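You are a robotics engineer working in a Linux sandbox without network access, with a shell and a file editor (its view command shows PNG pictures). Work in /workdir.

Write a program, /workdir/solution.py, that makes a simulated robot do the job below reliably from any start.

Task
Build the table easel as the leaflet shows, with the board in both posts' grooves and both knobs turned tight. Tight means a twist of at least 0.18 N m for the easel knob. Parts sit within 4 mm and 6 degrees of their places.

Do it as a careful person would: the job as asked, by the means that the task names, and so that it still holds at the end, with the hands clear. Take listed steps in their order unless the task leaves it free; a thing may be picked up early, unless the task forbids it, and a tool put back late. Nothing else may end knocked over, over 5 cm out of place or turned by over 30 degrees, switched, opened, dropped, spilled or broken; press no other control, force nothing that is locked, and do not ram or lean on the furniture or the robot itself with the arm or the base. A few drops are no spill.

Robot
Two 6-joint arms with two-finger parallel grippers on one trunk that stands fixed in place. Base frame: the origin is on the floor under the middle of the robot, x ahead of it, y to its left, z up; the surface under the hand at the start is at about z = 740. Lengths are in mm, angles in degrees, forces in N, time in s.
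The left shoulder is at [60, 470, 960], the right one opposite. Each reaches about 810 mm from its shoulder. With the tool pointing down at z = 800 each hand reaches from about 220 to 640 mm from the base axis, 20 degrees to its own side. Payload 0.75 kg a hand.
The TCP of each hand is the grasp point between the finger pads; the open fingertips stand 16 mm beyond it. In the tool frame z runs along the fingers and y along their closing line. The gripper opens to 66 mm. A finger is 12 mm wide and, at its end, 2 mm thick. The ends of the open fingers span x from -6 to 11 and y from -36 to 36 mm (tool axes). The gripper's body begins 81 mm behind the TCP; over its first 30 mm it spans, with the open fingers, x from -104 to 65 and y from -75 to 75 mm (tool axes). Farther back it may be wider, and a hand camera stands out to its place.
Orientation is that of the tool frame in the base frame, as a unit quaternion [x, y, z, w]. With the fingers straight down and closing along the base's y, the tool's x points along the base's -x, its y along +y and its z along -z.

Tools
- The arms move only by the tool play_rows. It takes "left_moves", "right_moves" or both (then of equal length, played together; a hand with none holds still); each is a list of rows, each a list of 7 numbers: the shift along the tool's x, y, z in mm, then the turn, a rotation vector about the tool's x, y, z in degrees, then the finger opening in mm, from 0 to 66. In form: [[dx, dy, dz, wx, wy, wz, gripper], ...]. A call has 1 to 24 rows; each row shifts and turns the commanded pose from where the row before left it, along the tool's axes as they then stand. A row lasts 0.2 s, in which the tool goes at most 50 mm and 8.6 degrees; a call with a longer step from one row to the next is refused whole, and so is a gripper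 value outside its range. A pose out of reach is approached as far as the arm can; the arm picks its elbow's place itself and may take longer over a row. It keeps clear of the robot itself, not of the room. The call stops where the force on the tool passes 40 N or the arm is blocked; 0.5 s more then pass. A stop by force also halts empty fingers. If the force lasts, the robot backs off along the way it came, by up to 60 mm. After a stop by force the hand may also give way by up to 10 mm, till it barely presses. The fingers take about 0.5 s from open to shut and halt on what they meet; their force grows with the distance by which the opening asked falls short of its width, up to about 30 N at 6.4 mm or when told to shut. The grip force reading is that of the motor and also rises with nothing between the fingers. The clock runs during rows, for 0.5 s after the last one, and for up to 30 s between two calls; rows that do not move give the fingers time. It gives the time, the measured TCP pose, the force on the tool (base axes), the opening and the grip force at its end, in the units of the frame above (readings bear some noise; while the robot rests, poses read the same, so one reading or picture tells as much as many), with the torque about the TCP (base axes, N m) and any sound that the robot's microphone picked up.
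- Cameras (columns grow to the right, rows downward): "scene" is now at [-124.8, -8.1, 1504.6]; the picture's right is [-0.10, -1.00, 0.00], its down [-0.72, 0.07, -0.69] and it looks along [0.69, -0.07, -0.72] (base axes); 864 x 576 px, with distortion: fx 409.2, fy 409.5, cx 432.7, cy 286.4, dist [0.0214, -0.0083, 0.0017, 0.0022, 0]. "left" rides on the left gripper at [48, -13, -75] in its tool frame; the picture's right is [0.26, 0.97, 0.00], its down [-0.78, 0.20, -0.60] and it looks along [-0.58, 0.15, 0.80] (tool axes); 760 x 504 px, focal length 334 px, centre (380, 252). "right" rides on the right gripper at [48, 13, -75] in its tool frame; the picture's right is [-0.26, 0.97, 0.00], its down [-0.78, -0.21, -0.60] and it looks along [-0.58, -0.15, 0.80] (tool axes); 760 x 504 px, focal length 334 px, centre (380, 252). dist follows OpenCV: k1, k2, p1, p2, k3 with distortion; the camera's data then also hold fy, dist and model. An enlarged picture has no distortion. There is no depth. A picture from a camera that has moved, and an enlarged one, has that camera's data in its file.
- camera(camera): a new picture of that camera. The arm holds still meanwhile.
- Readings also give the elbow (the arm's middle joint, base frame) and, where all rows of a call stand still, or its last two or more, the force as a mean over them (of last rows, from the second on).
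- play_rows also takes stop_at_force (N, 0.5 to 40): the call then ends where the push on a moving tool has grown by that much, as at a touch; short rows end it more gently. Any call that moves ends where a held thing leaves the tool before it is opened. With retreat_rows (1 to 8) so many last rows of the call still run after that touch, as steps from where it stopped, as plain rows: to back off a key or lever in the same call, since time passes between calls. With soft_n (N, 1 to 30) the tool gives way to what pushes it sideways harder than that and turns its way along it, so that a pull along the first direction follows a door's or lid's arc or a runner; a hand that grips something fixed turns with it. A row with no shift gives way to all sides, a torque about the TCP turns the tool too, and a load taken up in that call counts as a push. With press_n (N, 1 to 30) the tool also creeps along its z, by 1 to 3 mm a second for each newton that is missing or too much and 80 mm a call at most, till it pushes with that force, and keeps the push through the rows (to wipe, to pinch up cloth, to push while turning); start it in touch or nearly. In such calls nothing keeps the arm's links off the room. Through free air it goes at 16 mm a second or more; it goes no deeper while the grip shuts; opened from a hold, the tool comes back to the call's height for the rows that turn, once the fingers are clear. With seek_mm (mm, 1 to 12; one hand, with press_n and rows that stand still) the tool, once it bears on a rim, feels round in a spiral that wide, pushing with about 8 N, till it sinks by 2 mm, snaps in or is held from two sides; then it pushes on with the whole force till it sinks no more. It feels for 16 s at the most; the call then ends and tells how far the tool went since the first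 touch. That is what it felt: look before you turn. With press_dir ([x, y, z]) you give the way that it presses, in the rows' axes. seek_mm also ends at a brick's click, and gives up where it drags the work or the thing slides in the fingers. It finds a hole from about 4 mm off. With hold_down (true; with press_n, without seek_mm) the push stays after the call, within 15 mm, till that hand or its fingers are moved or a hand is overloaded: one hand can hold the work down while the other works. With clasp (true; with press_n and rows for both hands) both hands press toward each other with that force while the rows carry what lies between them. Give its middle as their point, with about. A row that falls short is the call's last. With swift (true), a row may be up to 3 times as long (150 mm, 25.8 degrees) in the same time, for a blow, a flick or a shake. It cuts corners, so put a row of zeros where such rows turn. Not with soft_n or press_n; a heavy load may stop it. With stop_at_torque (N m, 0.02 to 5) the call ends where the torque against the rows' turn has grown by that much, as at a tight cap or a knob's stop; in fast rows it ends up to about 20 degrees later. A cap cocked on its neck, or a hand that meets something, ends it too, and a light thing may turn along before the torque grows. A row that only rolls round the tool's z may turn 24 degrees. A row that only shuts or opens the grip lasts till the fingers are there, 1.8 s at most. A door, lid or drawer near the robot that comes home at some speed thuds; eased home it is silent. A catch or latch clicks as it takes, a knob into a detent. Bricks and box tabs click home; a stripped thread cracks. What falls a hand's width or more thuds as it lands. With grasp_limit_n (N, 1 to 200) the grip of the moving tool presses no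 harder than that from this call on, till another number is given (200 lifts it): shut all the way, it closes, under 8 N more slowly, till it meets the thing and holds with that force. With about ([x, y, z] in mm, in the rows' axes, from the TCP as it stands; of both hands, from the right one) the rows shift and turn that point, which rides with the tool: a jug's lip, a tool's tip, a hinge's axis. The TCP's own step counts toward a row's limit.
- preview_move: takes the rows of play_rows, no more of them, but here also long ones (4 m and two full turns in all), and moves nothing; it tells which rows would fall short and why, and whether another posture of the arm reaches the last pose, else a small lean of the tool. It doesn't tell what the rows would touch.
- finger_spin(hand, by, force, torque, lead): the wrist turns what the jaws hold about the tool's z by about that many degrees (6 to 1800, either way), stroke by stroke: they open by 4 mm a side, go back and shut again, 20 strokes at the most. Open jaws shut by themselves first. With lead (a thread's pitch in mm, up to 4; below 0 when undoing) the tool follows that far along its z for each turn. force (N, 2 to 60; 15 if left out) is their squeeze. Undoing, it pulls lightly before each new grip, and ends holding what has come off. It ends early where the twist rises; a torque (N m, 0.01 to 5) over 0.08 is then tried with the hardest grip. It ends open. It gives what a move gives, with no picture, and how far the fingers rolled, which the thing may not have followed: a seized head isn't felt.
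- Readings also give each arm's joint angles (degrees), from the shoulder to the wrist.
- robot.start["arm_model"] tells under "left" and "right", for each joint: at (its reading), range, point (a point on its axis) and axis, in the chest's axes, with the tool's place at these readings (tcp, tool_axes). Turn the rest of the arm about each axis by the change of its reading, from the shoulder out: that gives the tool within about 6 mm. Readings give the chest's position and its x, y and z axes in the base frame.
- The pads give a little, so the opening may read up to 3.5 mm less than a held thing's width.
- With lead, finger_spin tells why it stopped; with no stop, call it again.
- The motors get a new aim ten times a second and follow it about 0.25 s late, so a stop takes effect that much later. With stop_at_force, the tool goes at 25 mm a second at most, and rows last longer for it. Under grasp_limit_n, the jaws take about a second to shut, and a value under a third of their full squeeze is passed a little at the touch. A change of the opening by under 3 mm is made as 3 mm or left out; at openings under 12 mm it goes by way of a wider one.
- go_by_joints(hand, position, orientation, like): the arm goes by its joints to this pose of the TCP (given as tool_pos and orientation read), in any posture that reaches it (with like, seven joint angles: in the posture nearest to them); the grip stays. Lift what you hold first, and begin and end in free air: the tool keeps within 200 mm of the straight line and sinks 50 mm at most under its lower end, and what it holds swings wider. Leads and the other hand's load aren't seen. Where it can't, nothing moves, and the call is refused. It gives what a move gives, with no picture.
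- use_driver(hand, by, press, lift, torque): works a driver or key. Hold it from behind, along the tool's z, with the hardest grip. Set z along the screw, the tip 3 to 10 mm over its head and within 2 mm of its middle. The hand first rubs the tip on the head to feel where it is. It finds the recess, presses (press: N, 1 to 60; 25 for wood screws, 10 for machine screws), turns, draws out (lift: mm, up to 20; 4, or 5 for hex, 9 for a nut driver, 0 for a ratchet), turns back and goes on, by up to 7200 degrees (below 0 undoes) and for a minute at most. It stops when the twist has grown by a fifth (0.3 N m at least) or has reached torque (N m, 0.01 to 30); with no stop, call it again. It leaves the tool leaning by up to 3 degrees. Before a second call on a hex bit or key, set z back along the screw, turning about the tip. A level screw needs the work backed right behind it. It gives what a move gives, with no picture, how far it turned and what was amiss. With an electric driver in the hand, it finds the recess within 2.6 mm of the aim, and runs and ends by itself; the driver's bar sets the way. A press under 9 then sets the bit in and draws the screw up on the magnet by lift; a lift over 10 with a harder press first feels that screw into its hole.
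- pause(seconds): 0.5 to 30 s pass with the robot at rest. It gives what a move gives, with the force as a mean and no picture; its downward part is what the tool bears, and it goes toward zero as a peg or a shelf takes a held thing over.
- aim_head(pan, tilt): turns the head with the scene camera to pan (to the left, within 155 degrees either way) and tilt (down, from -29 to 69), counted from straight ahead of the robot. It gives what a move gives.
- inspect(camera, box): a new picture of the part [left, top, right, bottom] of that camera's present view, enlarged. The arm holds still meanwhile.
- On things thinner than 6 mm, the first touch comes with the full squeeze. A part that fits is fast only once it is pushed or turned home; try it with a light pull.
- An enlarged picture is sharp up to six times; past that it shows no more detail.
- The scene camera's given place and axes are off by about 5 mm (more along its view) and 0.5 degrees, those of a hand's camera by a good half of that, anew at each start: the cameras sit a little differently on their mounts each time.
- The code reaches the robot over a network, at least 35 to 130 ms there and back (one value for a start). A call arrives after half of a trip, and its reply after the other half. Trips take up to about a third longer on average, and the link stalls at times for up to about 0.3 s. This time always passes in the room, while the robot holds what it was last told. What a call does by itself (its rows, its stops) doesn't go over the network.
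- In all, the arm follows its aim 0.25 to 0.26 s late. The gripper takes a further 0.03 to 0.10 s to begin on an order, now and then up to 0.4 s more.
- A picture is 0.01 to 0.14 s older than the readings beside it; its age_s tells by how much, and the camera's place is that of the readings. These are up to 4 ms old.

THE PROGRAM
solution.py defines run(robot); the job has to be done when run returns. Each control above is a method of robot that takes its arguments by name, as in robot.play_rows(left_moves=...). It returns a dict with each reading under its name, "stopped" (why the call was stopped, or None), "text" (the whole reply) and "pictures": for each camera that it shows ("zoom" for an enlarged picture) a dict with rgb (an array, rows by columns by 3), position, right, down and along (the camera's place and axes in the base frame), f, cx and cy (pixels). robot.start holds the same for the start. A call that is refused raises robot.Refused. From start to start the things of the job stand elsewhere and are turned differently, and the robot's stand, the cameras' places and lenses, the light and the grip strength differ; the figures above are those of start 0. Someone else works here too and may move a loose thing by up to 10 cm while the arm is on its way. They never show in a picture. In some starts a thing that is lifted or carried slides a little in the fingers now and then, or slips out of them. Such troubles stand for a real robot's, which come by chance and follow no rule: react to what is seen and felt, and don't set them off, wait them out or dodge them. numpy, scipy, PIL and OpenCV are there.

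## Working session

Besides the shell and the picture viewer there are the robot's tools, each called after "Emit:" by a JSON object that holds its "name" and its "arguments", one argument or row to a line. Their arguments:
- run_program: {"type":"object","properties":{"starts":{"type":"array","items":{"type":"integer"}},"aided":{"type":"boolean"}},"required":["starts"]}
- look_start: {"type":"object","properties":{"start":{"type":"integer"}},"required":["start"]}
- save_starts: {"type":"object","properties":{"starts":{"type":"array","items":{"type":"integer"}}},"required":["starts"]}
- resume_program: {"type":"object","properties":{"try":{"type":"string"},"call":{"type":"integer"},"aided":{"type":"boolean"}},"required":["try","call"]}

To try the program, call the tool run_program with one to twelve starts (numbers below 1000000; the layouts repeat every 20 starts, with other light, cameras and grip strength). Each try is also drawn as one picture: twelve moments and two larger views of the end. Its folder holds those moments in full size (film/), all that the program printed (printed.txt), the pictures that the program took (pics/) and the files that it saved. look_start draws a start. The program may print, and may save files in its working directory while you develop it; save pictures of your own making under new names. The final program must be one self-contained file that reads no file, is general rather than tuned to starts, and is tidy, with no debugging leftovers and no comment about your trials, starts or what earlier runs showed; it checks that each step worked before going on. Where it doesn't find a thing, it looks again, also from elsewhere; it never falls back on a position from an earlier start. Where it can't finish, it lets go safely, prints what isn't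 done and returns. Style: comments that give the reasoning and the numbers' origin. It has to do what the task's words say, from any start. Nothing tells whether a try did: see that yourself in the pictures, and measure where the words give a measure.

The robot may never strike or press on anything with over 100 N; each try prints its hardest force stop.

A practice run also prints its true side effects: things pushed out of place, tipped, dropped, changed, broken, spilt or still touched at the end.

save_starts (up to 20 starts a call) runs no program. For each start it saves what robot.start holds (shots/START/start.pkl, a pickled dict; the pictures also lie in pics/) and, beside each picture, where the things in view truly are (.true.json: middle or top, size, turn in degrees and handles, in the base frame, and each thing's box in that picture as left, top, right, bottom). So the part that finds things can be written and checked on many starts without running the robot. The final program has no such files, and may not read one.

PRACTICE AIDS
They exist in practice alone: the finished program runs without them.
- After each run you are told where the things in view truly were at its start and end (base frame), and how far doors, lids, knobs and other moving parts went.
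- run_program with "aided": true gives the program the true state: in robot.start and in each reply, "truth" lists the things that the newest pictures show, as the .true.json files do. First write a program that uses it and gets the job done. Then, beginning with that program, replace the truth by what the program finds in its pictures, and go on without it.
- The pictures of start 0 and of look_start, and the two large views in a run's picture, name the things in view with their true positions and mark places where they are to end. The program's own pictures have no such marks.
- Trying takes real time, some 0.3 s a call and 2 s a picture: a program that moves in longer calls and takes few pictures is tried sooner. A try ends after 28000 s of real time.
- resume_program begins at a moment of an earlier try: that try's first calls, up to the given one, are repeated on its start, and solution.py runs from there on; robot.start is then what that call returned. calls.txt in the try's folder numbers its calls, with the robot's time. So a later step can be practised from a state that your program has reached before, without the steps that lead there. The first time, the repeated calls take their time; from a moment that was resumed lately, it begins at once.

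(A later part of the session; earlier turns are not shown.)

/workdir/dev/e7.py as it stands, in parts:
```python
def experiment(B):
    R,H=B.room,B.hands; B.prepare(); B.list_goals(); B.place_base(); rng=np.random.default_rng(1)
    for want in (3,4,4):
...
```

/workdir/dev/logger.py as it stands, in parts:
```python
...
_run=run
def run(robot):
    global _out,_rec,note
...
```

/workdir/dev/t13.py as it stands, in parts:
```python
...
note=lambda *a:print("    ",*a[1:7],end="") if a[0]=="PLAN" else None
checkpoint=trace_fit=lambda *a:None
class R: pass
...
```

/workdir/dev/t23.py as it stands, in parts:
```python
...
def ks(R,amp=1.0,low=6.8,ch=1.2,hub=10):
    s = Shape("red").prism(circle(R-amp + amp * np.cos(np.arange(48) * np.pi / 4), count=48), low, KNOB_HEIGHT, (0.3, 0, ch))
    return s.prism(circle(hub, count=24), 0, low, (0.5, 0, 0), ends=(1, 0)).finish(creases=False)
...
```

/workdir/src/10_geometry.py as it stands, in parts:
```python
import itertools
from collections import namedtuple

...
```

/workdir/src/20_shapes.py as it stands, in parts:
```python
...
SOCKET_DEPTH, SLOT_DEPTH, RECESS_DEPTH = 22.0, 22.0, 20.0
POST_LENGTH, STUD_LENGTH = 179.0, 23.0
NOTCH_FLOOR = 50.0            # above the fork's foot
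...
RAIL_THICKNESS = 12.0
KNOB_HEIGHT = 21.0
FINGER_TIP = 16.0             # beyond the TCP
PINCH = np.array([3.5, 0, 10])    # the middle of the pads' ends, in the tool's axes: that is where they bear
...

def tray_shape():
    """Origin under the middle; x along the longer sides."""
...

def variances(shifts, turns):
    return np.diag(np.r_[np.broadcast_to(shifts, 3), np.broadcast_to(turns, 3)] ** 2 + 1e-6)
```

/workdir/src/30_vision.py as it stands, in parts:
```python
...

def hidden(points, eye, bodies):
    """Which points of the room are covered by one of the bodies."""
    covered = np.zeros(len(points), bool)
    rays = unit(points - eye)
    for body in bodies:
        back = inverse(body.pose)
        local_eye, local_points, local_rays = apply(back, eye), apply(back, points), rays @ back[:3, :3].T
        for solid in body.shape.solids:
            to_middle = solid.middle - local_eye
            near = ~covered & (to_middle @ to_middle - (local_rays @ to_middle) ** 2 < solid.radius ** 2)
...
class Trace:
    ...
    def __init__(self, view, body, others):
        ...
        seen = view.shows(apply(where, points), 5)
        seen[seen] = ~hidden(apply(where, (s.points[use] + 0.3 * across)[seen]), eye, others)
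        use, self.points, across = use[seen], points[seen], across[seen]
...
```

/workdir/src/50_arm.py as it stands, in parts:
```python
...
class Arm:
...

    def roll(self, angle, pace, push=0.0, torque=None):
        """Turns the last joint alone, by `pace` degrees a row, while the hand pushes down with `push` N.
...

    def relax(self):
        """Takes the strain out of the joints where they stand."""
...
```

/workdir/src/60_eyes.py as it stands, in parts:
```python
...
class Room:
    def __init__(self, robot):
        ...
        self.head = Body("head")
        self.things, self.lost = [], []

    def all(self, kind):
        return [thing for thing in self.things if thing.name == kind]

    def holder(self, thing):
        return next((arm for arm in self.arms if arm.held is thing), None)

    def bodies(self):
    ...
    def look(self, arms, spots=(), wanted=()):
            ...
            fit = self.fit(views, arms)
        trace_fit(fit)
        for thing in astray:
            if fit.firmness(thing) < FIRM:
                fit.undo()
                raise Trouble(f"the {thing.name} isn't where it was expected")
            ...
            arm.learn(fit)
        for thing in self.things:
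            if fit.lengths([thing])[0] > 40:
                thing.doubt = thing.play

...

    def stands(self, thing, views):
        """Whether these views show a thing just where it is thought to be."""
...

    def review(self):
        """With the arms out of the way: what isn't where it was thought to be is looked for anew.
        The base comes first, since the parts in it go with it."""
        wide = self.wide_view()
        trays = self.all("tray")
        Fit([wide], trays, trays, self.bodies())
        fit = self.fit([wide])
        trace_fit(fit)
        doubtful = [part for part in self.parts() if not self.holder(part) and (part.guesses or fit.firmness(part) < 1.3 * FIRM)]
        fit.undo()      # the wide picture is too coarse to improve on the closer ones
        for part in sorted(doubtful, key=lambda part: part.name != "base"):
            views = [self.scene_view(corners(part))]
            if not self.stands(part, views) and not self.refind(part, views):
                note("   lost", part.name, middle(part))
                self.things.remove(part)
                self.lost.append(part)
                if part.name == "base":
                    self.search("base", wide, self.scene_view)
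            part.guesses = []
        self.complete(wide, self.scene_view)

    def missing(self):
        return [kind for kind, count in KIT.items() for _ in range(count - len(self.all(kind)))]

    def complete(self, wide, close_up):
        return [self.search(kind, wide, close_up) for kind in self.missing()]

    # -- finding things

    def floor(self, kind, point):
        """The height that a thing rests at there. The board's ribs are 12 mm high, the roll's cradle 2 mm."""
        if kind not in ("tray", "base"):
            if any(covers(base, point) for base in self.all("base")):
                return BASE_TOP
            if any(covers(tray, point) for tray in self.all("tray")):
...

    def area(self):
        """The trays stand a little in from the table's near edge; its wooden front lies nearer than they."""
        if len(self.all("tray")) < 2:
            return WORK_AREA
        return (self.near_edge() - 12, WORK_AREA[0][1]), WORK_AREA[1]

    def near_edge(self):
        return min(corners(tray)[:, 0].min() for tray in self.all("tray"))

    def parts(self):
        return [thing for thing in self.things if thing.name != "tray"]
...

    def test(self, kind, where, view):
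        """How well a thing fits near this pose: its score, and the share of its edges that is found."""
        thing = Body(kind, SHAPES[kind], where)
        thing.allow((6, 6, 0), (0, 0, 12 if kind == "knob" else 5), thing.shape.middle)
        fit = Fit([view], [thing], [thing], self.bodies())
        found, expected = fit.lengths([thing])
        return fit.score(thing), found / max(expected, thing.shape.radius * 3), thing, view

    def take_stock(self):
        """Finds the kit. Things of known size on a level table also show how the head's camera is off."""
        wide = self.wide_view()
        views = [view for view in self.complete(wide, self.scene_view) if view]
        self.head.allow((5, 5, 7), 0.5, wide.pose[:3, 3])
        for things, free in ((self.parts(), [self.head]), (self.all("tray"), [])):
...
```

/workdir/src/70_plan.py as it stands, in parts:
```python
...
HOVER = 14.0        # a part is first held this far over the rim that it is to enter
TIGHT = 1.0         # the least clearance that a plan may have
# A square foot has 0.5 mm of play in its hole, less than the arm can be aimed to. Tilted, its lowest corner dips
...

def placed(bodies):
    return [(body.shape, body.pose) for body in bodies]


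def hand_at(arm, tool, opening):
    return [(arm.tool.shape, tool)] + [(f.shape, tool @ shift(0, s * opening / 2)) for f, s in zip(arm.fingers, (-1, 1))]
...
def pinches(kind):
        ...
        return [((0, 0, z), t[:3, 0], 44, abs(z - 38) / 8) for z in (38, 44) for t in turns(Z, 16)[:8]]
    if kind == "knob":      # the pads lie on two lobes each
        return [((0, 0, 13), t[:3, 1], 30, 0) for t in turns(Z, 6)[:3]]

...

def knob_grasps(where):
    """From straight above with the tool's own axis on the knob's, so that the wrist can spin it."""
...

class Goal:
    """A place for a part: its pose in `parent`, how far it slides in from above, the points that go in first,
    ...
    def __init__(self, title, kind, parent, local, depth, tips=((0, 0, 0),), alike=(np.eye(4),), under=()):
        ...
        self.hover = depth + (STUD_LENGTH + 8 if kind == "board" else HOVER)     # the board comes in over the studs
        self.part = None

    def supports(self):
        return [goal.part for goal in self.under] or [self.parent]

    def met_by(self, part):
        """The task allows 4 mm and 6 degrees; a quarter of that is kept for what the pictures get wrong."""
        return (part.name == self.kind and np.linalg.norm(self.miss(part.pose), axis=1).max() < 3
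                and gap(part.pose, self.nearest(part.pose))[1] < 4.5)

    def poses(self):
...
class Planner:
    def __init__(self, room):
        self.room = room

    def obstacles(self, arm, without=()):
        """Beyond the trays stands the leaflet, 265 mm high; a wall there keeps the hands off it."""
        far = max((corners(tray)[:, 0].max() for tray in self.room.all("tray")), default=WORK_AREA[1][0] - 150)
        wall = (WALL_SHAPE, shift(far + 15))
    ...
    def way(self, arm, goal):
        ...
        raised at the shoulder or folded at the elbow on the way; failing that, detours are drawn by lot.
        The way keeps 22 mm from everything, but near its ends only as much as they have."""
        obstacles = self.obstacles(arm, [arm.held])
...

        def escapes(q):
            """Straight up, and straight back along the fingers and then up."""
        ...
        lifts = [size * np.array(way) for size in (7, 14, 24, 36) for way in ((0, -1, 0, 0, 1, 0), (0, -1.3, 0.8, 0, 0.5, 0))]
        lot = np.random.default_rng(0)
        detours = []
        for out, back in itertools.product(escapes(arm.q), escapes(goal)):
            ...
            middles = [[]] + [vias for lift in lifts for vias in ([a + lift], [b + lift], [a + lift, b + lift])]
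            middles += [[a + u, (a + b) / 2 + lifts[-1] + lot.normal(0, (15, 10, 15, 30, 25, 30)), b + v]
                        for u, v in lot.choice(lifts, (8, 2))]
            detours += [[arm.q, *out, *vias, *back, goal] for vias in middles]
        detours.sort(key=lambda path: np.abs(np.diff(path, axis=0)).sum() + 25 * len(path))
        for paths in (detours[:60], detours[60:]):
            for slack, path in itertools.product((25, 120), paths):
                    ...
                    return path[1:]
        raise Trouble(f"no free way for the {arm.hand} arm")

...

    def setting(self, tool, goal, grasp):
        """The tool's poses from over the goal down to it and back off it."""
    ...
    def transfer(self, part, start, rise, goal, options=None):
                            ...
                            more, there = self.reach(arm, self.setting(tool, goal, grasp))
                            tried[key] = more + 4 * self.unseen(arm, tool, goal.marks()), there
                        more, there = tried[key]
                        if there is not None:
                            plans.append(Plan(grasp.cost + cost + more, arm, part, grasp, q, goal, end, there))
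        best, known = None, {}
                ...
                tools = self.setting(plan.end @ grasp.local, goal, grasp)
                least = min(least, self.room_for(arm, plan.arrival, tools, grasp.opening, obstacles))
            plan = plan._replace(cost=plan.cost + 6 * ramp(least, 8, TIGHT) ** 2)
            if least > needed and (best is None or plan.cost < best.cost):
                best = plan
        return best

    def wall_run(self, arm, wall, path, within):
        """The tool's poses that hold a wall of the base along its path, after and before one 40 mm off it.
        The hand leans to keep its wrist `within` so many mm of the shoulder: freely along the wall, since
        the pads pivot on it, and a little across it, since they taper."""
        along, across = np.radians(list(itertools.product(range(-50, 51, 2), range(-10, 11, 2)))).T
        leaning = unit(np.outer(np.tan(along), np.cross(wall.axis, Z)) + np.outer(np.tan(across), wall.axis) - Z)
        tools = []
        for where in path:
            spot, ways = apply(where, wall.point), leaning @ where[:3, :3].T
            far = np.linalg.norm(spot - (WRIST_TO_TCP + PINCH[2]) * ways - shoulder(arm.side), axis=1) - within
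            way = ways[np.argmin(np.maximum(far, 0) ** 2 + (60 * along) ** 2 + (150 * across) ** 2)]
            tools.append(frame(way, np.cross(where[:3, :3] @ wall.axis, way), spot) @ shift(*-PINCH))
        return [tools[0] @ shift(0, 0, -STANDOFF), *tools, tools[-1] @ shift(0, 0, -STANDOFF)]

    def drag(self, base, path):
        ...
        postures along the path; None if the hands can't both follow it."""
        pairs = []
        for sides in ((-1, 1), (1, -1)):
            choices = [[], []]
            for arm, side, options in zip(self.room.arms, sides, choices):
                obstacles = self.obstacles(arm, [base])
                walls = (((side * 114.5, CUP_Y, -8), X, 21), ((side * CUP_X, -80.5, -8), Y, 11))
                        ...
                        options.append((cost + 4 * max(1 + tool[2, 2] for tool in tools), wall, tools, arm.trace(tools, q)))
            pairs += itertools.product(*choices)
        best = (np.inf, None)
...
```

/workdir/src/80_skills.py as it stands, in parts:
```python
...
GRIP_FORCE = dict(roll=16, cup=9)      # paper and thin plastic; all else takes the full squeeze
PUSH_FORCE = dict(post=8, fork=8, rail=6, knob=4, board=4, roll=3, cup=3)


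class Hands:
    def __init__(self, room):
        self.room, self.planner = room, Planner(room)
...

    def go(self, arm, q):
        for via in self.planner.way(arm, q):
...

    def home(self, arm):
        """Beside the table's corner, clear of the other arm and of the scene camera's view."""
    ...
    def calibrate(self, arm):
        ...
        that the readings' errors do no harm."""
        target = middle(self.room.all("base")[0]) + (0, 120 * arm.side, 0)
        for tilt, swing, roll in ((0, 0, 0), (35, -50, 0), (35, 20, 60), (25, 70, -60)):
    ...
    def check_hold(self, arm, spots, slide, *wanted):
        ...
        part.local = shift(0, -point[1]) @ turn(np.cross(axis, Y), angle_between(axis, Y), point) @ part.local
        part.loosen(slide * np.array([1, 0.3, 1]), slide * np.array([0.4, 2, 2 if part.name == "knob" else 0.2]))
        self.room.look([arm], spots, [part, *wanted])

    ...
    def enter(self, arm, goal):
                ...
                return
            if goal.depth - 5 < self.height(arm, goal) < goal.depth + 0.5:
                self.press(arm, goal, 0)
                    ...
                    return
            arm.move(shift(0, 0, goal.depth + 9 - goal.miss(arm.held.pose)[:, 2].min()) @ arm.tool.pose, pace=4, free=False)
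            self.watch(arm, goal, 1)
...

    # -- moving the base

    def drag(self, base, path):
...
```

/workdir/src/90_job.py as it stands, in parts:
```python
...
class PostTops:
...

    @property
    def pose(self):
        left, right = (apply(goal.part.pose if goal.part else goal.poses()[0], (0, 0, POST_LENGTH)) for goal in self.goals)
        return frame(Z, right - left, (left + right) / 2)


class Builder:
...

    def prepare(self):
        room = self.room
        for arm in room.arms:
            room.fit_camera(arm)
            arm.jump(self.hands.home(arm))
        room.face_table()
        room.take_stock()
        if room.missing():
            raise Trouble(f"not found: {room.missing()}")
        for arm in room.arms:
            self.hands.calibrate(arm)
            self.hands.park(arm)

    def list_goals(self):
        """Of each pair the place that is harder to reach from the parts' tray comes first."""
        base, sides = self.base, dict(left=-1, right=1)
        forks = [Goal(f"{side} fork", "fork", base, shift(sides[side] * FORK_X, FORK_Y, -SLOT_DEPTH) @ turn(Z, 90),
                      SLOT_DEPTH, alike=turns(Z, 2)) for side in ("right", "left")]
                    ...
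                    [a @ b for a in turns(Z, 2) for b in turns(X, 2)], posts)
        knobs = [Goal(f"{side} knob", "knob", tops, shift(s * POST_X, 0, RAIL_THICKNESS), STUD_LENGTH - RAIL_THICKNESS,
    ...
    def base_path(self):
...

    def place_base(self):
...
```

```bash
cd /workdir && cp -r src dev/src_v1 && python3 - <<'E'
exec(open('dev/ed.py').read())
# ---- shapes
sub(20,'POST_LENGTH, STUD_LENGTH = 179.0, 23.0','POST_LENGTH, STUD_LENGTH = 179.5, 22.5')
sub(20,'KNOB_HEIGHT = 21.0\n','KNOB_HEIGHT, KNOB_GRIP = 21.0, 13.0      # the pads bear on the middle of its head\nTHREAD_LENGTH = 6.5           # a knob drops onto its stud till it is this far over the rail; M6, so 1 mm a turn\n')
between(20,'    s = Shape("red").prism','def tray_shape','''    s = Shape("red").prism(circle(15.75 + np.cos(np.arange(48) * np.pi / 4), count=48), 7, KNOB_HEIGHT, (0.3, 0, 0.7))
    return s.prism(circle(10, count=24), 0, 7, (0.5, 0, 0), ends=(1, 0)).finish(creases=False)


''')
sub(20,'''def variances(''','''def placed(bodies):
    return [(body.shape, body.pose) for body in bodies]


def variances(''')
sub(70,'''def placed(bodies):
    return [(body.shape, body.pose) for body in bodies]


''','')
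# ---- vision
sub(30,'''def hidden(points, eye, bodies):
    """Which points of the room are covered by one of the bodies."""''','''def hidden(points, eye, screens):
    """Which points of the room are covered by one of a list of (shape, pose)."""''')
sub(30,'''    for body in bodies:
        back = inverse(body.pose)
        local_eye''','''    for shape, where in screens:
        back = inverse(where)
        local_eye''')
sub(30,'for solid in body.shape.solids:\n            to_middle','for solid in shape.solids:\n            to_middle')
sub(30,'[seen]), eye, others)','[seen]), eye, placed(others))')
# ---- arm
between(50,'    def roll(self','    def relax','''    def roll(self, angle, push=0.0):
        """Turns the last joint alone while the hand pushes down with `push` N. Gives the twist in N m that
        the joint's motor then holds, its own friction included."""
        if self.aim is None:
            self.jump(self.q)
        start = self.aim_for(self.q) + self.lead(self.q, -push * Z)
        start[5] = self.aim[5]
        count = int(abs(angle) / 18) + 1
        rows = self.rows([start]) + [[0, 0, 0, 0, 0, angle / count, float(self.grip)]] * count
        self.aim = start + (0, 0, 0, 0, 0, angle)
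        reply = self.robot.play_rows(**{self.hand + "_moves": rows})
        self.take(reply)
        return -np.dot(reply[self.hand + "_moment"], forward(self.side, self.q)[:3, 2])

''')
# ---- eyes
between(60,'    def test(self, kind','    def take_stock','''    def test(self, kind, where, view):
        """How well a thing fits near this pose: its score, and the share of its edges that is found.
        The camera's place is least sure along its view, so the thing may go that way for the fit."""
        thing = Body(kind, SHAPES[kind], where)
        thing.allow((6, 6, 0), (0, 0, 12 if kind == "knob" else 5), thing.shape.middle)
        height, sight = middle(thing)[2], unit(middle(thing) - view.pose[:3, 3])
        thing.doubt = thing.play + block_diag(np.outer(sight, sight) * (0.01 * gap(where, view.pose)[0]) ** 2, np.zeros((3, 3)))
        fit = Fit([view], [thing], [thing], self.bodies())
        score, (found, expected) = fit.score(thing), fit.lengths([thing])
        thing.pose = shift(*sight * (height - middle(thing)[2]) / sight[2]) @ thing.pose
        return score, found / max(expected, thing.shape.radius * 3), thing, view

''')
between(60,'    def review(self)','    def missing','''    def review(self):
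        """With the arms out of the way: what isn't where it was thought to be is looked for anew.
        The base comes first, since the parts in it go with it."""
        wide = self.wide_view()
        for tray in self.all("tray"):
            self.follow_tray(tray, wide)
        fit = self.fit([wide])
        trace_fit(fit)
        doubtful = [part for part in self.parts() if not self.holder(part) and (part.guesses or fit.firmness(part) < 1.3 * FIRM)]
        fit.undo()      # the wide picture is too coarse to improve on the closer ones
        for part in sorted(doubtful, key=lambda part: part.name != "base"):
            if self.base in self.lost and self.base in part.lineage():
                continue
            views = [self.scene_view(corners(part))]
            if not self.stands(part, views) and not self.refind(part, views):
                note("   lost", part.name, middle(part))
                self.things.remove(part)
                self.lost.append(part)
                if part is self.base:
                    self.search("base", wide, self.scene_view)
            part.guesses = []
        self.complete(wide, self.scene_view)

    def follow_tray(self, tray, wide):
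        """A tray's pale edges are faint, so it is taken to have moved only if it fits much better elsewhere."""
        fit = Fit([wide], [tray], [tray], self.bodies())
        found, expected = fit.lengths([tray])
        if found < 0.3 * expected:
            self.things.remove(tray)
            self.lost.append(tray)
            if not self.search("tray", wide, self.scene_view):
                self.things.append(self.lost.pop())

''')
between(60,'    def complete(self','    # -- finding things','''    def complete(self, wide, close_up):
        """Looks for all that is missing; for what was lost, first where it was last seen."""
        for thing in self.lost[:]:
            view = close_up(corners(thing))
            if view.shows(corners(thing)).all() and self.stands(thing, [view], thing.shape.radius * 2):
                self.lost.remove(thing)
                self.things.append(thing)
        return [self.search(kind, wide, close_up) for kind in self.missing()]

''')
between(60,'    def stands(self','    def review','''    def stands(self, thing, views, length=0.0):
        """Whether these views show a thing just where it is thought to be, with at least so many mm of its edges."""
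        fit = Fit(views, [thing], [thing], self.bodies())
        there = fit.firmness(thing) >= FIRM and fit.lengths([thing])[0] >= length
        if not there:
            fit.undo()
        return there

''')
sub(60,'''        self.things, self.lost = [], []

''','''        self.things, self.lost = [], []
        self.near_edge = None

    @property
    def base(self):
        return next(thing for thing in self.things + self.lost if thing.name == "base")

''')
between(60,'    def area(self)','    def parts','''    def area(self):
        """The trays stand a little in from the table's near edge; its wooden front lies nearer than they."""
        if self.near_edge is None and len(self.all("tray")) == 2:
            self.near_edge = min(corners(tray)[:, 0].min() for tray in self.all("tray"))
        return ((self.near_edge - 12, WORK_AREA[0][1]), WORK_AREA[1]) if self.near_edge else WORK_AREA

''')
sub(60,'''        for thing in self.things:
            thing.doubt = thing.play
''' if 0 else '''            trace_fit(fit)
        for thing in self.things:
            thing.doubt = thing.play''','''            trace_fit(fit)
        for thing in self.things:
            thing.doubt = thing.play
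        self.near_edge = None       # to be taken anew from the trays as they are now known''')
# ---- plan
sub(70,'''    if kind == "knob":      # the pads lie on two lobes each
        return [((0, 0, 13), t[:3, 1], 30, 0) for t in turns(Z, 6)[:3]]''','''    if kind == "knob":
        return [((0, 0, KNOB_GRIP), t[:3, 1], 33, 0) for t in turns(Z, 12)[:6]]''')
between(70,'def knob_grasps','class Goal','')
sub(70,'''        self.part = None

    def supports(self):
        return [goal.part for goal in self.under] or [self.parent]

    def met_by(self, part):
        """The task allows 4 mm and 6 degrees; a quarter of that is kept for what the pictures get wrong."""
        return (part.name == self.kind and np.linalg.norm(self.miss(part.pose), axis=1).max() < 3
                and gap(part.pose, self.nearest(part.pose))[1] < 4.5)
''','''        self.bite = min(3, depth / 2)       # so deep in, a part has surely passed the rim
        self.part, self.tight = None, kind != "knob"

    @property
    def done(self):
        return bool(self.part and self.tight)

    def supports(self):
        return [goal.part for goal in self.under if goal.part] or [self.parent]

    def met_by(self, part, slack=1.0):
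        """The task allows 4 mm and 6 degrees; a quarter of that is kept for what the pictures get wrong.
        A knob may be anywhere on its thread, and wobbles till the thread has caught."""
        miss, tilt = self.miss(part.pose), gap(part.pose, self.nearest(part.pose))[1]
        if self.kind == "knob" and self.depth:
            miss[:, 2], tilt = miss[:, 2] - np.clip(miss[:, 2], -THREAD_LENGTH, 0), tilt / 2
        return part.name == self.kind and np.linalg.norm(miss, axis=1).max() < 3 * slack and tilt < 4.5 * slack
''')
sub(70,'''        self.room = room

    def obstacles''','''        self.room = room
        self.lot = np.random.default_rng(0)
        self.whim = 0.0     # how much chance adds to a plan's cost, so that what failed isn't just repeated

    def obstacles''')
between(70,'        The way keeps 22 mm','        def escapes','''        The way keeps 25 mm from everything. Its ends have less, and it leaves them as steeply as it can."""
        obstacles = self.obstacles(arm, [arm.held])
        outposts = np.r_[[PINCH], apply(arm.held.local, arm.held.shape.corners) if arm.held else np.zeros((0, 3))]

        def room_at(q):
            tool = arm.model(q)
            load = [(arm.held.shape, tool @ arm.held.local)] if arm.held else []
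            return clearance(hand_at(arm, tool, arm.opening) + limbs_at(arm, q) + load, obstacles, 25)

        ends = [(apply(arm.model(q), outposts), room_at(q)) for q in (arm.q, goal)]
        known = {}

        def free(a, b, slack, slope):
            count = int(np.abs(b - a) @ (10, 10, 8, 5, 6, 3) / 22) + 2     # mm that the hand goes for a degree
            for share in sorted(np.arange(1, count + 1) / count, key=lambda s: abs(s - 0.5)):
                q = a + (b - a) * share
                if q.tobytes() not in known:
                    inside = np.all((q > JOINT_LOW) & (q < JOINT_HIGH))
                    known[q.tobytes()] = room_at(q) if inside else -np.inf, apply(arm.model(q), outposts)
                room, points = known[q.tobytes()]
                if all(room < min(25, at_end - 1.5 + slope * max(0, np.linalg.norm(points - end, axis=1).max() - slack))
                       for end, at_end in ends):
                    return False
            return True

''')
between(70,'        lot = np.random.default_rng(0)\n        detours','        detours = []','')
sub(70,'lot.normal(0','self.lot.normal(0'); sub(70,'in lot.choice','in self.lot.choice')
between(70,'        for paths in (detours[:60]','        raise Trouble(f"no free way','''        for paths in (detours[:80], detours[80:]):
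            for steepness, path in itertools.product(((8, 0.5), (25, 0.25), (120, 0.25)), paths):
                if all(free(a, b, *steepness) for a, b in zip(path, path[1:])):
                    return path[1:]
''')
sub(70,'''    def setting(self, tool, goal, grasp):''','''    def screened(self, arm, tool, opening, points):
        """The share of the room round these points that the hand hides from the head's camera."""
        around = np.vstack([point + extrude(circle(8, count=6), 0, 8) for point in points])
        return hidden(around, self.room.whole.pose[:3, 3], hand_at(arm, tool, opening)).mean()

    def setting(self, tool, goal, grasp):''')
sub(70,'''                            plans.append(Plan(grasp.cost + cost + more, arm''','''                            chance = self.whim * self.lot.random()
                            plans.append(Plan(grasp.cost + cost + more + chance, arm''')
sub(70,'''                            tried[key] = more + 4 * self.unseen(arm, tool, goal.marks()), there
''','''                            tried[key] = more + 4 * self.unseen(arm, tool, goal.marks()), there
''')
sub(70,'''                least = min(least, self.room_for(arm, plan.arrival, tools, grasp.opening, obstacles))
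            plan = plan._replace(cost=plan.cost + 6 * ramp(least, 8, TIGHT) ** 2)
            if least > needed and (best is None or plan.cost < best.cost):
                best = plan
        return best
''','''                least = min(least, self.room_for(arm, plan.arrival, tools, grasp.opening, obstacles))
            if least > needed:
                screened = self.screened(arm, shift(0, 0, goal.depth + 6) @ tools[2], grasp.width, goal.marks() + goal.depth * Z)
                plan = plan._replace(cost=plan.cost + 6 * ramp(least, 8, TIGHT) ** 2 + 3 * screened)
                best = min(best or plan, plan, key=lambda plan: plan.cost)
        return best

    def spinning(self, knob):
        """The arm that best reaches a knob from straight above, and its posture there with the wrist wound back."""
        options = []
        for arm in self.room.arms:
            tools = [shift(0, 0, up) @ spin_pose(knob, -X) for up in (SPIN_STANDOFF, 0)]
            cost, q = self.reach(arm, tools)
            if q is not None:
                options.append((cost, arm, np.r_[q[:5], -STROKE]))
        if not options:
            raise Trouble("no hand reaches the knob from above")
        return min(options, key=lambda option: option[0])[1:]
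''')
sub(70,'''class Goal:''','''def spin_pose(knob, x):
    """The tool's pose for spinning a knob. The pads' middle lies 3.5 mm off the wrist's axis; 1.5 mm of that
    are granted to them, lest they squeeze the knob out, and the soft arm follows the wobble."""
    return frame(-Z, x, apply(knob.pose, (0, 0, KNOB_GRIP))) @ shift(-1.5, 0, -PINCH[2])


class Goal:''')
sub(70,'''TIGHT = 1.0 ''','''SPIN_STANDOFF = 28.0        # over the knobs the arms have little height to spare
STROKE = 155.0      # the wrist rolls from this far back to this far on
TIGHT = 1.0 ''')
between(70,'    def wall_run','        along, across','''    def wall_run(self, arm, wall, path, within, back):
        """The tool's poses that hold a wall of the base along its path, after and before one 40 mm off it.
        The hand leans `back` from the posts by about so many degrees, and further to keep its wrist `within` so many
        mm of the shoulder: freely along the wall, since the pads pivot on it, and a little across it, since they taper."""
''')
sub(70,'''        tools = []
        for where in path:''','''        tools, liked = [], np.radians(back) * np.cross(wall.axis, Z)[1]
        for where in path:''')
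sub(70,'(60 * along) ** 2','(60 * (along - liked)) ** 2')
between(70,'                obstacles = self.obstacles(arm, [base])','            pairs +=','''                obstacles = self.obstacles(arm, [base, *load])
                walls = (((side * 114.5, CUP_Y, -8), X, 21), ((side * CUP_X, -80.5, -8), Y, 11))
                for (point, axis, width), flip, within, back in itertools.product(
                        walls, (-1, 1), (575, 540, 480), (0, 20, 35) if load else [0]):
                    wall = Grasp(point, flip * axis, -Z, width)
                    tools = self.wall_run(arm, wall, path, within, back)
                    cost, q = self.reach(arm, tools)
                    if q is None:
                        continue
                    postures = arm.trace(tools, q)
                    if all(self.room_for(arm, q, [tool], wall.opening, obstacles + [(part.shape, where @ part.local) for part in load])
                           > TIGHT for q, tool, where in zip(postures, tools, [path[0], *path, path[-1]])):
                        options.append((cost + 4 * max(1 + tool[2, 2] for tool in tools), wall, tools, postures))
''')
sub(70,'''        pairs = []
        for sides''','''        pairs, load = [], [part for part in self.room.things if part.parent is base]
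        for sides''')
# ---- skills
sub(80,'''PUSH_FORCE = dict(post=8, fork=8, rail=6, knob=4, board=4, roll=3, cup=3)
''','''PUSH_FORCE = dict(post=8, fork=8, rail=6, knob=4, board=4, roll=3, cup=3)
# The task asks for 0.18 N m. The rest covers the reading's noise and the share of friction that grows with the load;
# the pads would slip from about 0.35 N m on.
TIGHT_TWIST = 0.26
''')
between(80,'    def go(self','    def home','''    def go(self, arm, q, wary=False):
        """`wary`: makes sure before the last leg that the base, with all that stands in it, is still where it was."""
        *vias, last = self.planner.way(arm, q)
        for via in vias:
            arm.jump(via)
        if wary and not self.room.stands(self.room.base, [self.room.scene_view(corners(self.room.base))]):
            raise Trouble("the base has moved")
        arm.jump(last)

    def go_to(self, arm, tool, near):
        q = arm.posture(tool, near, 1.0)
        if q is None:
            raise Trouble(f"the {arm.hand} arm doesn't reach")
        self.go(arm, q, wary=True)

''')
sub(80,'self.room.all("base")[0]','self.room.base',0)
sub(80,'''        part.loosen(slide * np.array([1, 0.3, 1]), slide * np.array([0.4, 2, 2 if part.name == "knob" else 0.2]))
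''','''        # A knob is held by its middle, so it doesn't swing; and its squat outline would tell a swing poorly.
        part.loosen(slide * np.array([1, 0.3, 1]), slide * np.array([0.2, 0.2, 1] if part.name == "knob" else [0.4, 2, 0.2]))
''')
between(80,'            if goal.depth - 5 < self.height','            arm.move(shift(0, 0, goal.depth + 9','''            if goal.depth - 5 < self.height(arm, goal) < goal.depth + 1.5:
                self.press(arm, goal, 0)
            if self.height(arm, goal) < goal.depth - goal.bite / 2:
                self.watch(arm, goal, 0.7)
                if self.height(arm, goal) < goal.depth - goal.bite and np.abs(goal.miss(arm.held.pose)[:, :2]).max() < 3:
                    return
''')
sub(80,'''    # -- moving the base
''','''    # -- screwing

    def tighten(self, goal):
        """Screws a knob down stroke by stroke. Turned blindly, it would seat faster than the arm can stop, so
        the last 1.5 mm that the pictures show go in short turns, after each of which the twist is read.
        It counts as tight when, down on the rail, it has borne the full twist in two separate grips."""
        knob = goal.part
        arm, q = self.planner.spinning(knob)
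        arm.set_grip(54)
        self.go(arm, q, wary=True)
        self.centre(arm, goal, 2)
        frictions, borne = [], 0
        for stroke in range(16):
            arm.set_grip(0)
            if arm.opening < 29:
                raise Trouble("the fingers didn't close on the knob")
            height = THREAD_LENGTH + goal.miss(knob.pose)[0, 2]
            twist = self.stroke(arm, 0 if borne else (height - 1.5) * 360, np.median(frictions or [0.08]), borne)
            note("   spun", stroke, round(height, 1), round(twist, 2), round(arm.q[5]), arm.opening)
            arm.relax()
            arm.set_grip(54)
            borne = borne + 1 if twist > TIGHT_TWIST else 0
            if borne == 2:
                break
            if arm.q[5] > 0:
                frictions.append(-arm.roll(-STROKE - arm.q[5]))
            self.centre(arm, goal, 0.7)
        arm.move(shift(0, 0, SPIN_STANDOFF) @ arm.tool.pose, free=False)
        self.room.look([arm], [corners(knob)], [knob])
        height = THREAD_LENGTH + goal.miss(knob.pose)[0, 2]
        note("TIGHT", borne, round(height, 1), np.round(frictions, 2))
        if borne < 2 or height > 2:
            raise Trouble("the knob isn't tight on the rail")
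        goal.tight = True

    def centre(self, arm, goal, doubt):
        """Looks at a knob and brings the open fingers round it."""
        knob = goal.part
        knob.loosen((doubt, doubt, 1), (0.3, 0.3, 15))
        self.room.look([arm], [corners(knob)], [knob])
        tool = spin_pose(knob, arm.tool.pose[:3, 0])
        if gap(tool, arm.tool.pose)[0] > 10:
            arm.move(tool, pace=4)
            return self.centre(arm, goal, 0.7) if doubt > 1 else None
        arm.settle(tool, [PINCH], 1.0, 3)

    def stroke(self, arm, blind, friction, gently):
        """Rolls on till the wrist's travel ends, the twist is enough, or the knob starts to leave the pads,
        which then close further. The twist grows by about 0.02 N m a degree once the knob has seated."""
        twist, width = 0.0, arm.opening
        while arm.q[5] < STROKE - 3 and twist <= TIGHT_TWIST and arm.opening > width - 0.8:
            step = 2.5 if gently or twist > 0.12 else max(blind, 12)
            step = min(step, STROKE - arm.q[5])
            twist, blind = arm.roll(step, PUSH_FORCE["knob"] - 1) - friction, blind - step
            note("      rolled", round(step, 1), round(twist, 2), arm.opening)
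            gently = gently and twist > 0.03
        return twist

    # -- moving the base
''')
# ---- job
sub(90,'''    @property
    def base(self):
        return self.room.all("base")[0]

''','''    @property
    def base(self):
        return self.room.base

''')
between(90,'    def prepare','    def list_goals','''    def prepare(self):
        room = self.room
        for arm in room.arms:
            room.fit_camera(arm)
            arm.jump(self.hands.home(arm))
        room.face_table()
        room.take_stock()
        if room.missing():
            self.hands.look_around()
        if not room.all("base") or len(room.all("tray")) < 2:
            raise Trouble("the base or a tray isn't to be seen")
        for arm in room.arms:
            self.hands.calibrate(arm)
            self.hands.park(arm)
        self.list_goals()

''')
between(90,'        knobs = [Goal','        cups = ','''        knobs = [Goal(f"{side} knob", "knob", tops, shift(s * POST_X, 0, RAIL_THICKNESS + THREAD_LENGTH),
                      STUD_LENGTH - RAIL_THICKNESS - THREAD_LENGTH, alike=turns(Z, 12), under=[*posts, rail])
                 for side, s in sides.items()]
''')
sub(90,'self.room.near_edge()','self.room.area()[0][0] + 12',0)
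sub(90,'self.room.area()[0][0] + 12 + 80','self.room.area()[0][0] + 92'); sub(90,'self.room.area()[0][0] + 12 + 128','self.room.area()[0][0] + 140')
between(90,'    def place_base','    # -- the parts','')
between(90,'        for goal in self.goals:\n            if goal.part not in','        checkpoint','''        for goal in self.goals:     # a part that was found right once is given up only when it is clearly out of place
            if goal.part not in self.room.things or not goal.met_by(goal.part, 2):
                goal.part = next((part for part in self.loose(goal.kind)
                                  if goal.met_by(part) and not self.room.holder(part)), None)
                if goal.part:
                    goal.part.attach(self.base)
''')
between(90,'        def last_leg','        plans = [plan for plan in (last_leg','''        def last_leg(part, start, rise):
            return self.planner.transfer(part, start, rise, goal)

''')
between(90,'    def advance','def run(robot)','''    def advance(self, goal, failures):
        """One step toward filling a place. After a failure, a part that is still in a hand is taken on to where
        it was bound; after two in a row it is put back, to be taken anew."""
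        hands = self.hands
        holder = next((arm for arm in self.room.arms if arm.held), None)
        if holder and failures % 2 == 0 and holder.origin:
            return hands.put_back(holder)
        if not holder:
            if any(goal in other.under and other.part for other in self.goals) and not goal.part:
                raise Trouble("other parts are in its way")
            path = goal.kind != "cup" and failures < 5 and self.base_path()
            if path:
                return hands.drag(self.base, path)
            if goal.part:
                return hands.tighten(goal)
            self.current = self.plan(goal)
            hands.pick(self.current, self.rise(self.current.part))
        arm, place = self.current.arm, self.current.goal
        hands.carry(arm, place)
        hands.enter(arm, place)
        hands.slide_home(arm, place)
        hands.let_go(arm, place)

    def recover(self):
        """Frees the hands after a step went wrong. A part that is still held is lifted clear."""
        for arm in self.room.arms:
            part = arm.held
            arm.jump(arm.q)
            if part:
                arm.set_grip(0, GRIP_FORCE.get(part.name, 200))
            if part and arm.grasp.holds(arm.opening):
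                arm.move(shift(0, 0, self.rise(part)) @ arm.tool.pose, free=False)
            elif part or arm.grip == 0:
                if part:        # it may have dropped into its place, or back to where it lay
                    self.room.lay(part)
                    part.guesses = [self.current.goal.nearest(part.pose), arm.origin[0]]
                arm.held = None
                arm.set_grip(self.current.grasp.opening)
                arm.move(self.planner.retreat(arm, self.current.grasp.standoff), free=False)

    def attempt(self, step, *arguments):
        try:
            step(*arguments)
            return True
        except Trouble as trouble:
            note("TROUBLE", step.__name__, trouble)
            self.trouble = trouble
            return False

    def build(self):
        """Each place gets a dozen steps. The leaflet's order is binding, so the work ends at one that stays empty."""
        any(self.attempt(self.prepare) for _ in range(3))
        steps, failures = Counter(), Counter()
        while (goal := next((goal for goal in self.goals if not goal.done), None)) and steps[goal] < 12 and failures[goal] < 7:
            steps[goal] += 1
            self.planner.whim = 2.0 * failures[goal]
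            if not self.attempt(self.advance, goal, failures[goal]):
                failures[goal] += 1
                self.attempt(self.recover)
            self.attempt(self.survey)
        print("not done:", [goal.title for goal in self.goals if not goal.done])


''')
sub(10,'from collections import namedtuple','from collections import Counter, namedtuple')
E
sed -i 's/        B.prepare(); B.list_goals()/XX/' dev/logger.py; cat > dev/e9.py <<'E'
def experiment(B):
    lg=B.list_goals
    def short():
        lg(); B.goals=[g for g in B.goals if g.kind in('post','rail','knob')]
    B.list_goals=short; B.build()
E
dev/build.sh dev/e9.py && cat dev/t13.py
```

```text
exec(open('/workdir/dev/lib.py').read())
import time
note=lambda *a:print("    ",*a[1:7],end="") if a[0]=="PLAN" else None
checkpoint=trace_fit=lambda *a:None
class R: pass
def mock(i):
    r=R(); r.start=pickle.load(open(f'/workdir/shots/{i}/start.pkl','rb')); B=Builder(r); room=B.room
    for a in room.arms:
        a.camera.local=inverse(forward(a.side,a.q))@stated_pose(r.start['pictures'][a.hand]); a.q=B.hands.home(a); a.update_bodies()
    room.things=truth_bodies(i); B.list_goals(); return B
def dry(i):
    B=mock(i); room=B.room; P=B.planner; print('start',i)
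    if room.missing(): print('   missing',room.missing()); return
    while (path:=B.base_path()):
        t=time.time()
        while not P.drag(B.base,path): path=path[:len(path)*2//3]; assert len(path)>1
        B.base.pose=path[-1]; print('    drag %.1fs'%(time.time()-t),len(path),path[-1][:2,3])
    for g in B.goals:
        while not g.part:
            t=time.time()
            try: p=B.plan(g)
            except Trouble as e:
                print('   FAIL',g.title,e); part=[x for x in room.all(g.kind) if all(x is not o.part for o in B.goals)][0]; part.pose=g.poses()[0]; g.part=part; break
            t1=time.time(); a=p.arm; a.opening=p.grasp.opening; n=[]
            try:
                n.append(len(P.way(a,p.start))); tools=p.grasp.approach(p.part.pose); tools.append(shift(0,0,B.rise(p.part))@tools[-1]); a.q=a.trace(tools,p.start)[-1]; a.opening=p.grasp.width; a.update_bodies()
                p.part.parent=a.tool; p.part.local=inverse(p.grasp.local); a.held=p.part
                n.append(len(P.way(a,p.arrival))); a.held=None; p.part.parent=None; p.part.local=p.end
                a.q=a.trace(P.setting(p.end@p.grasp.local,p.goal,p.grasp),p.arrival)[-1]; a.opening=p.grasp.opening; a.update_bodies()
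                n.append(len(P.way(a,B.hands.home(a))))
            except Trouble as e: print('   FAIL way',n,e)
            a.held=None; p.part.parent=None; p.part.local=p.end; a.q=B.hands.home(a); a.update_bodies()
            print('         plan %.1fs ways %.1fs'%(t1-t,time.time()-t1),n,'z',(p.end@p.grasp.local)[:3,2])
            if p.goal is g: g.part=p.part
if __name__=='__main__':
  for i in map(int,sys.argv[1:]): dry(i)
```

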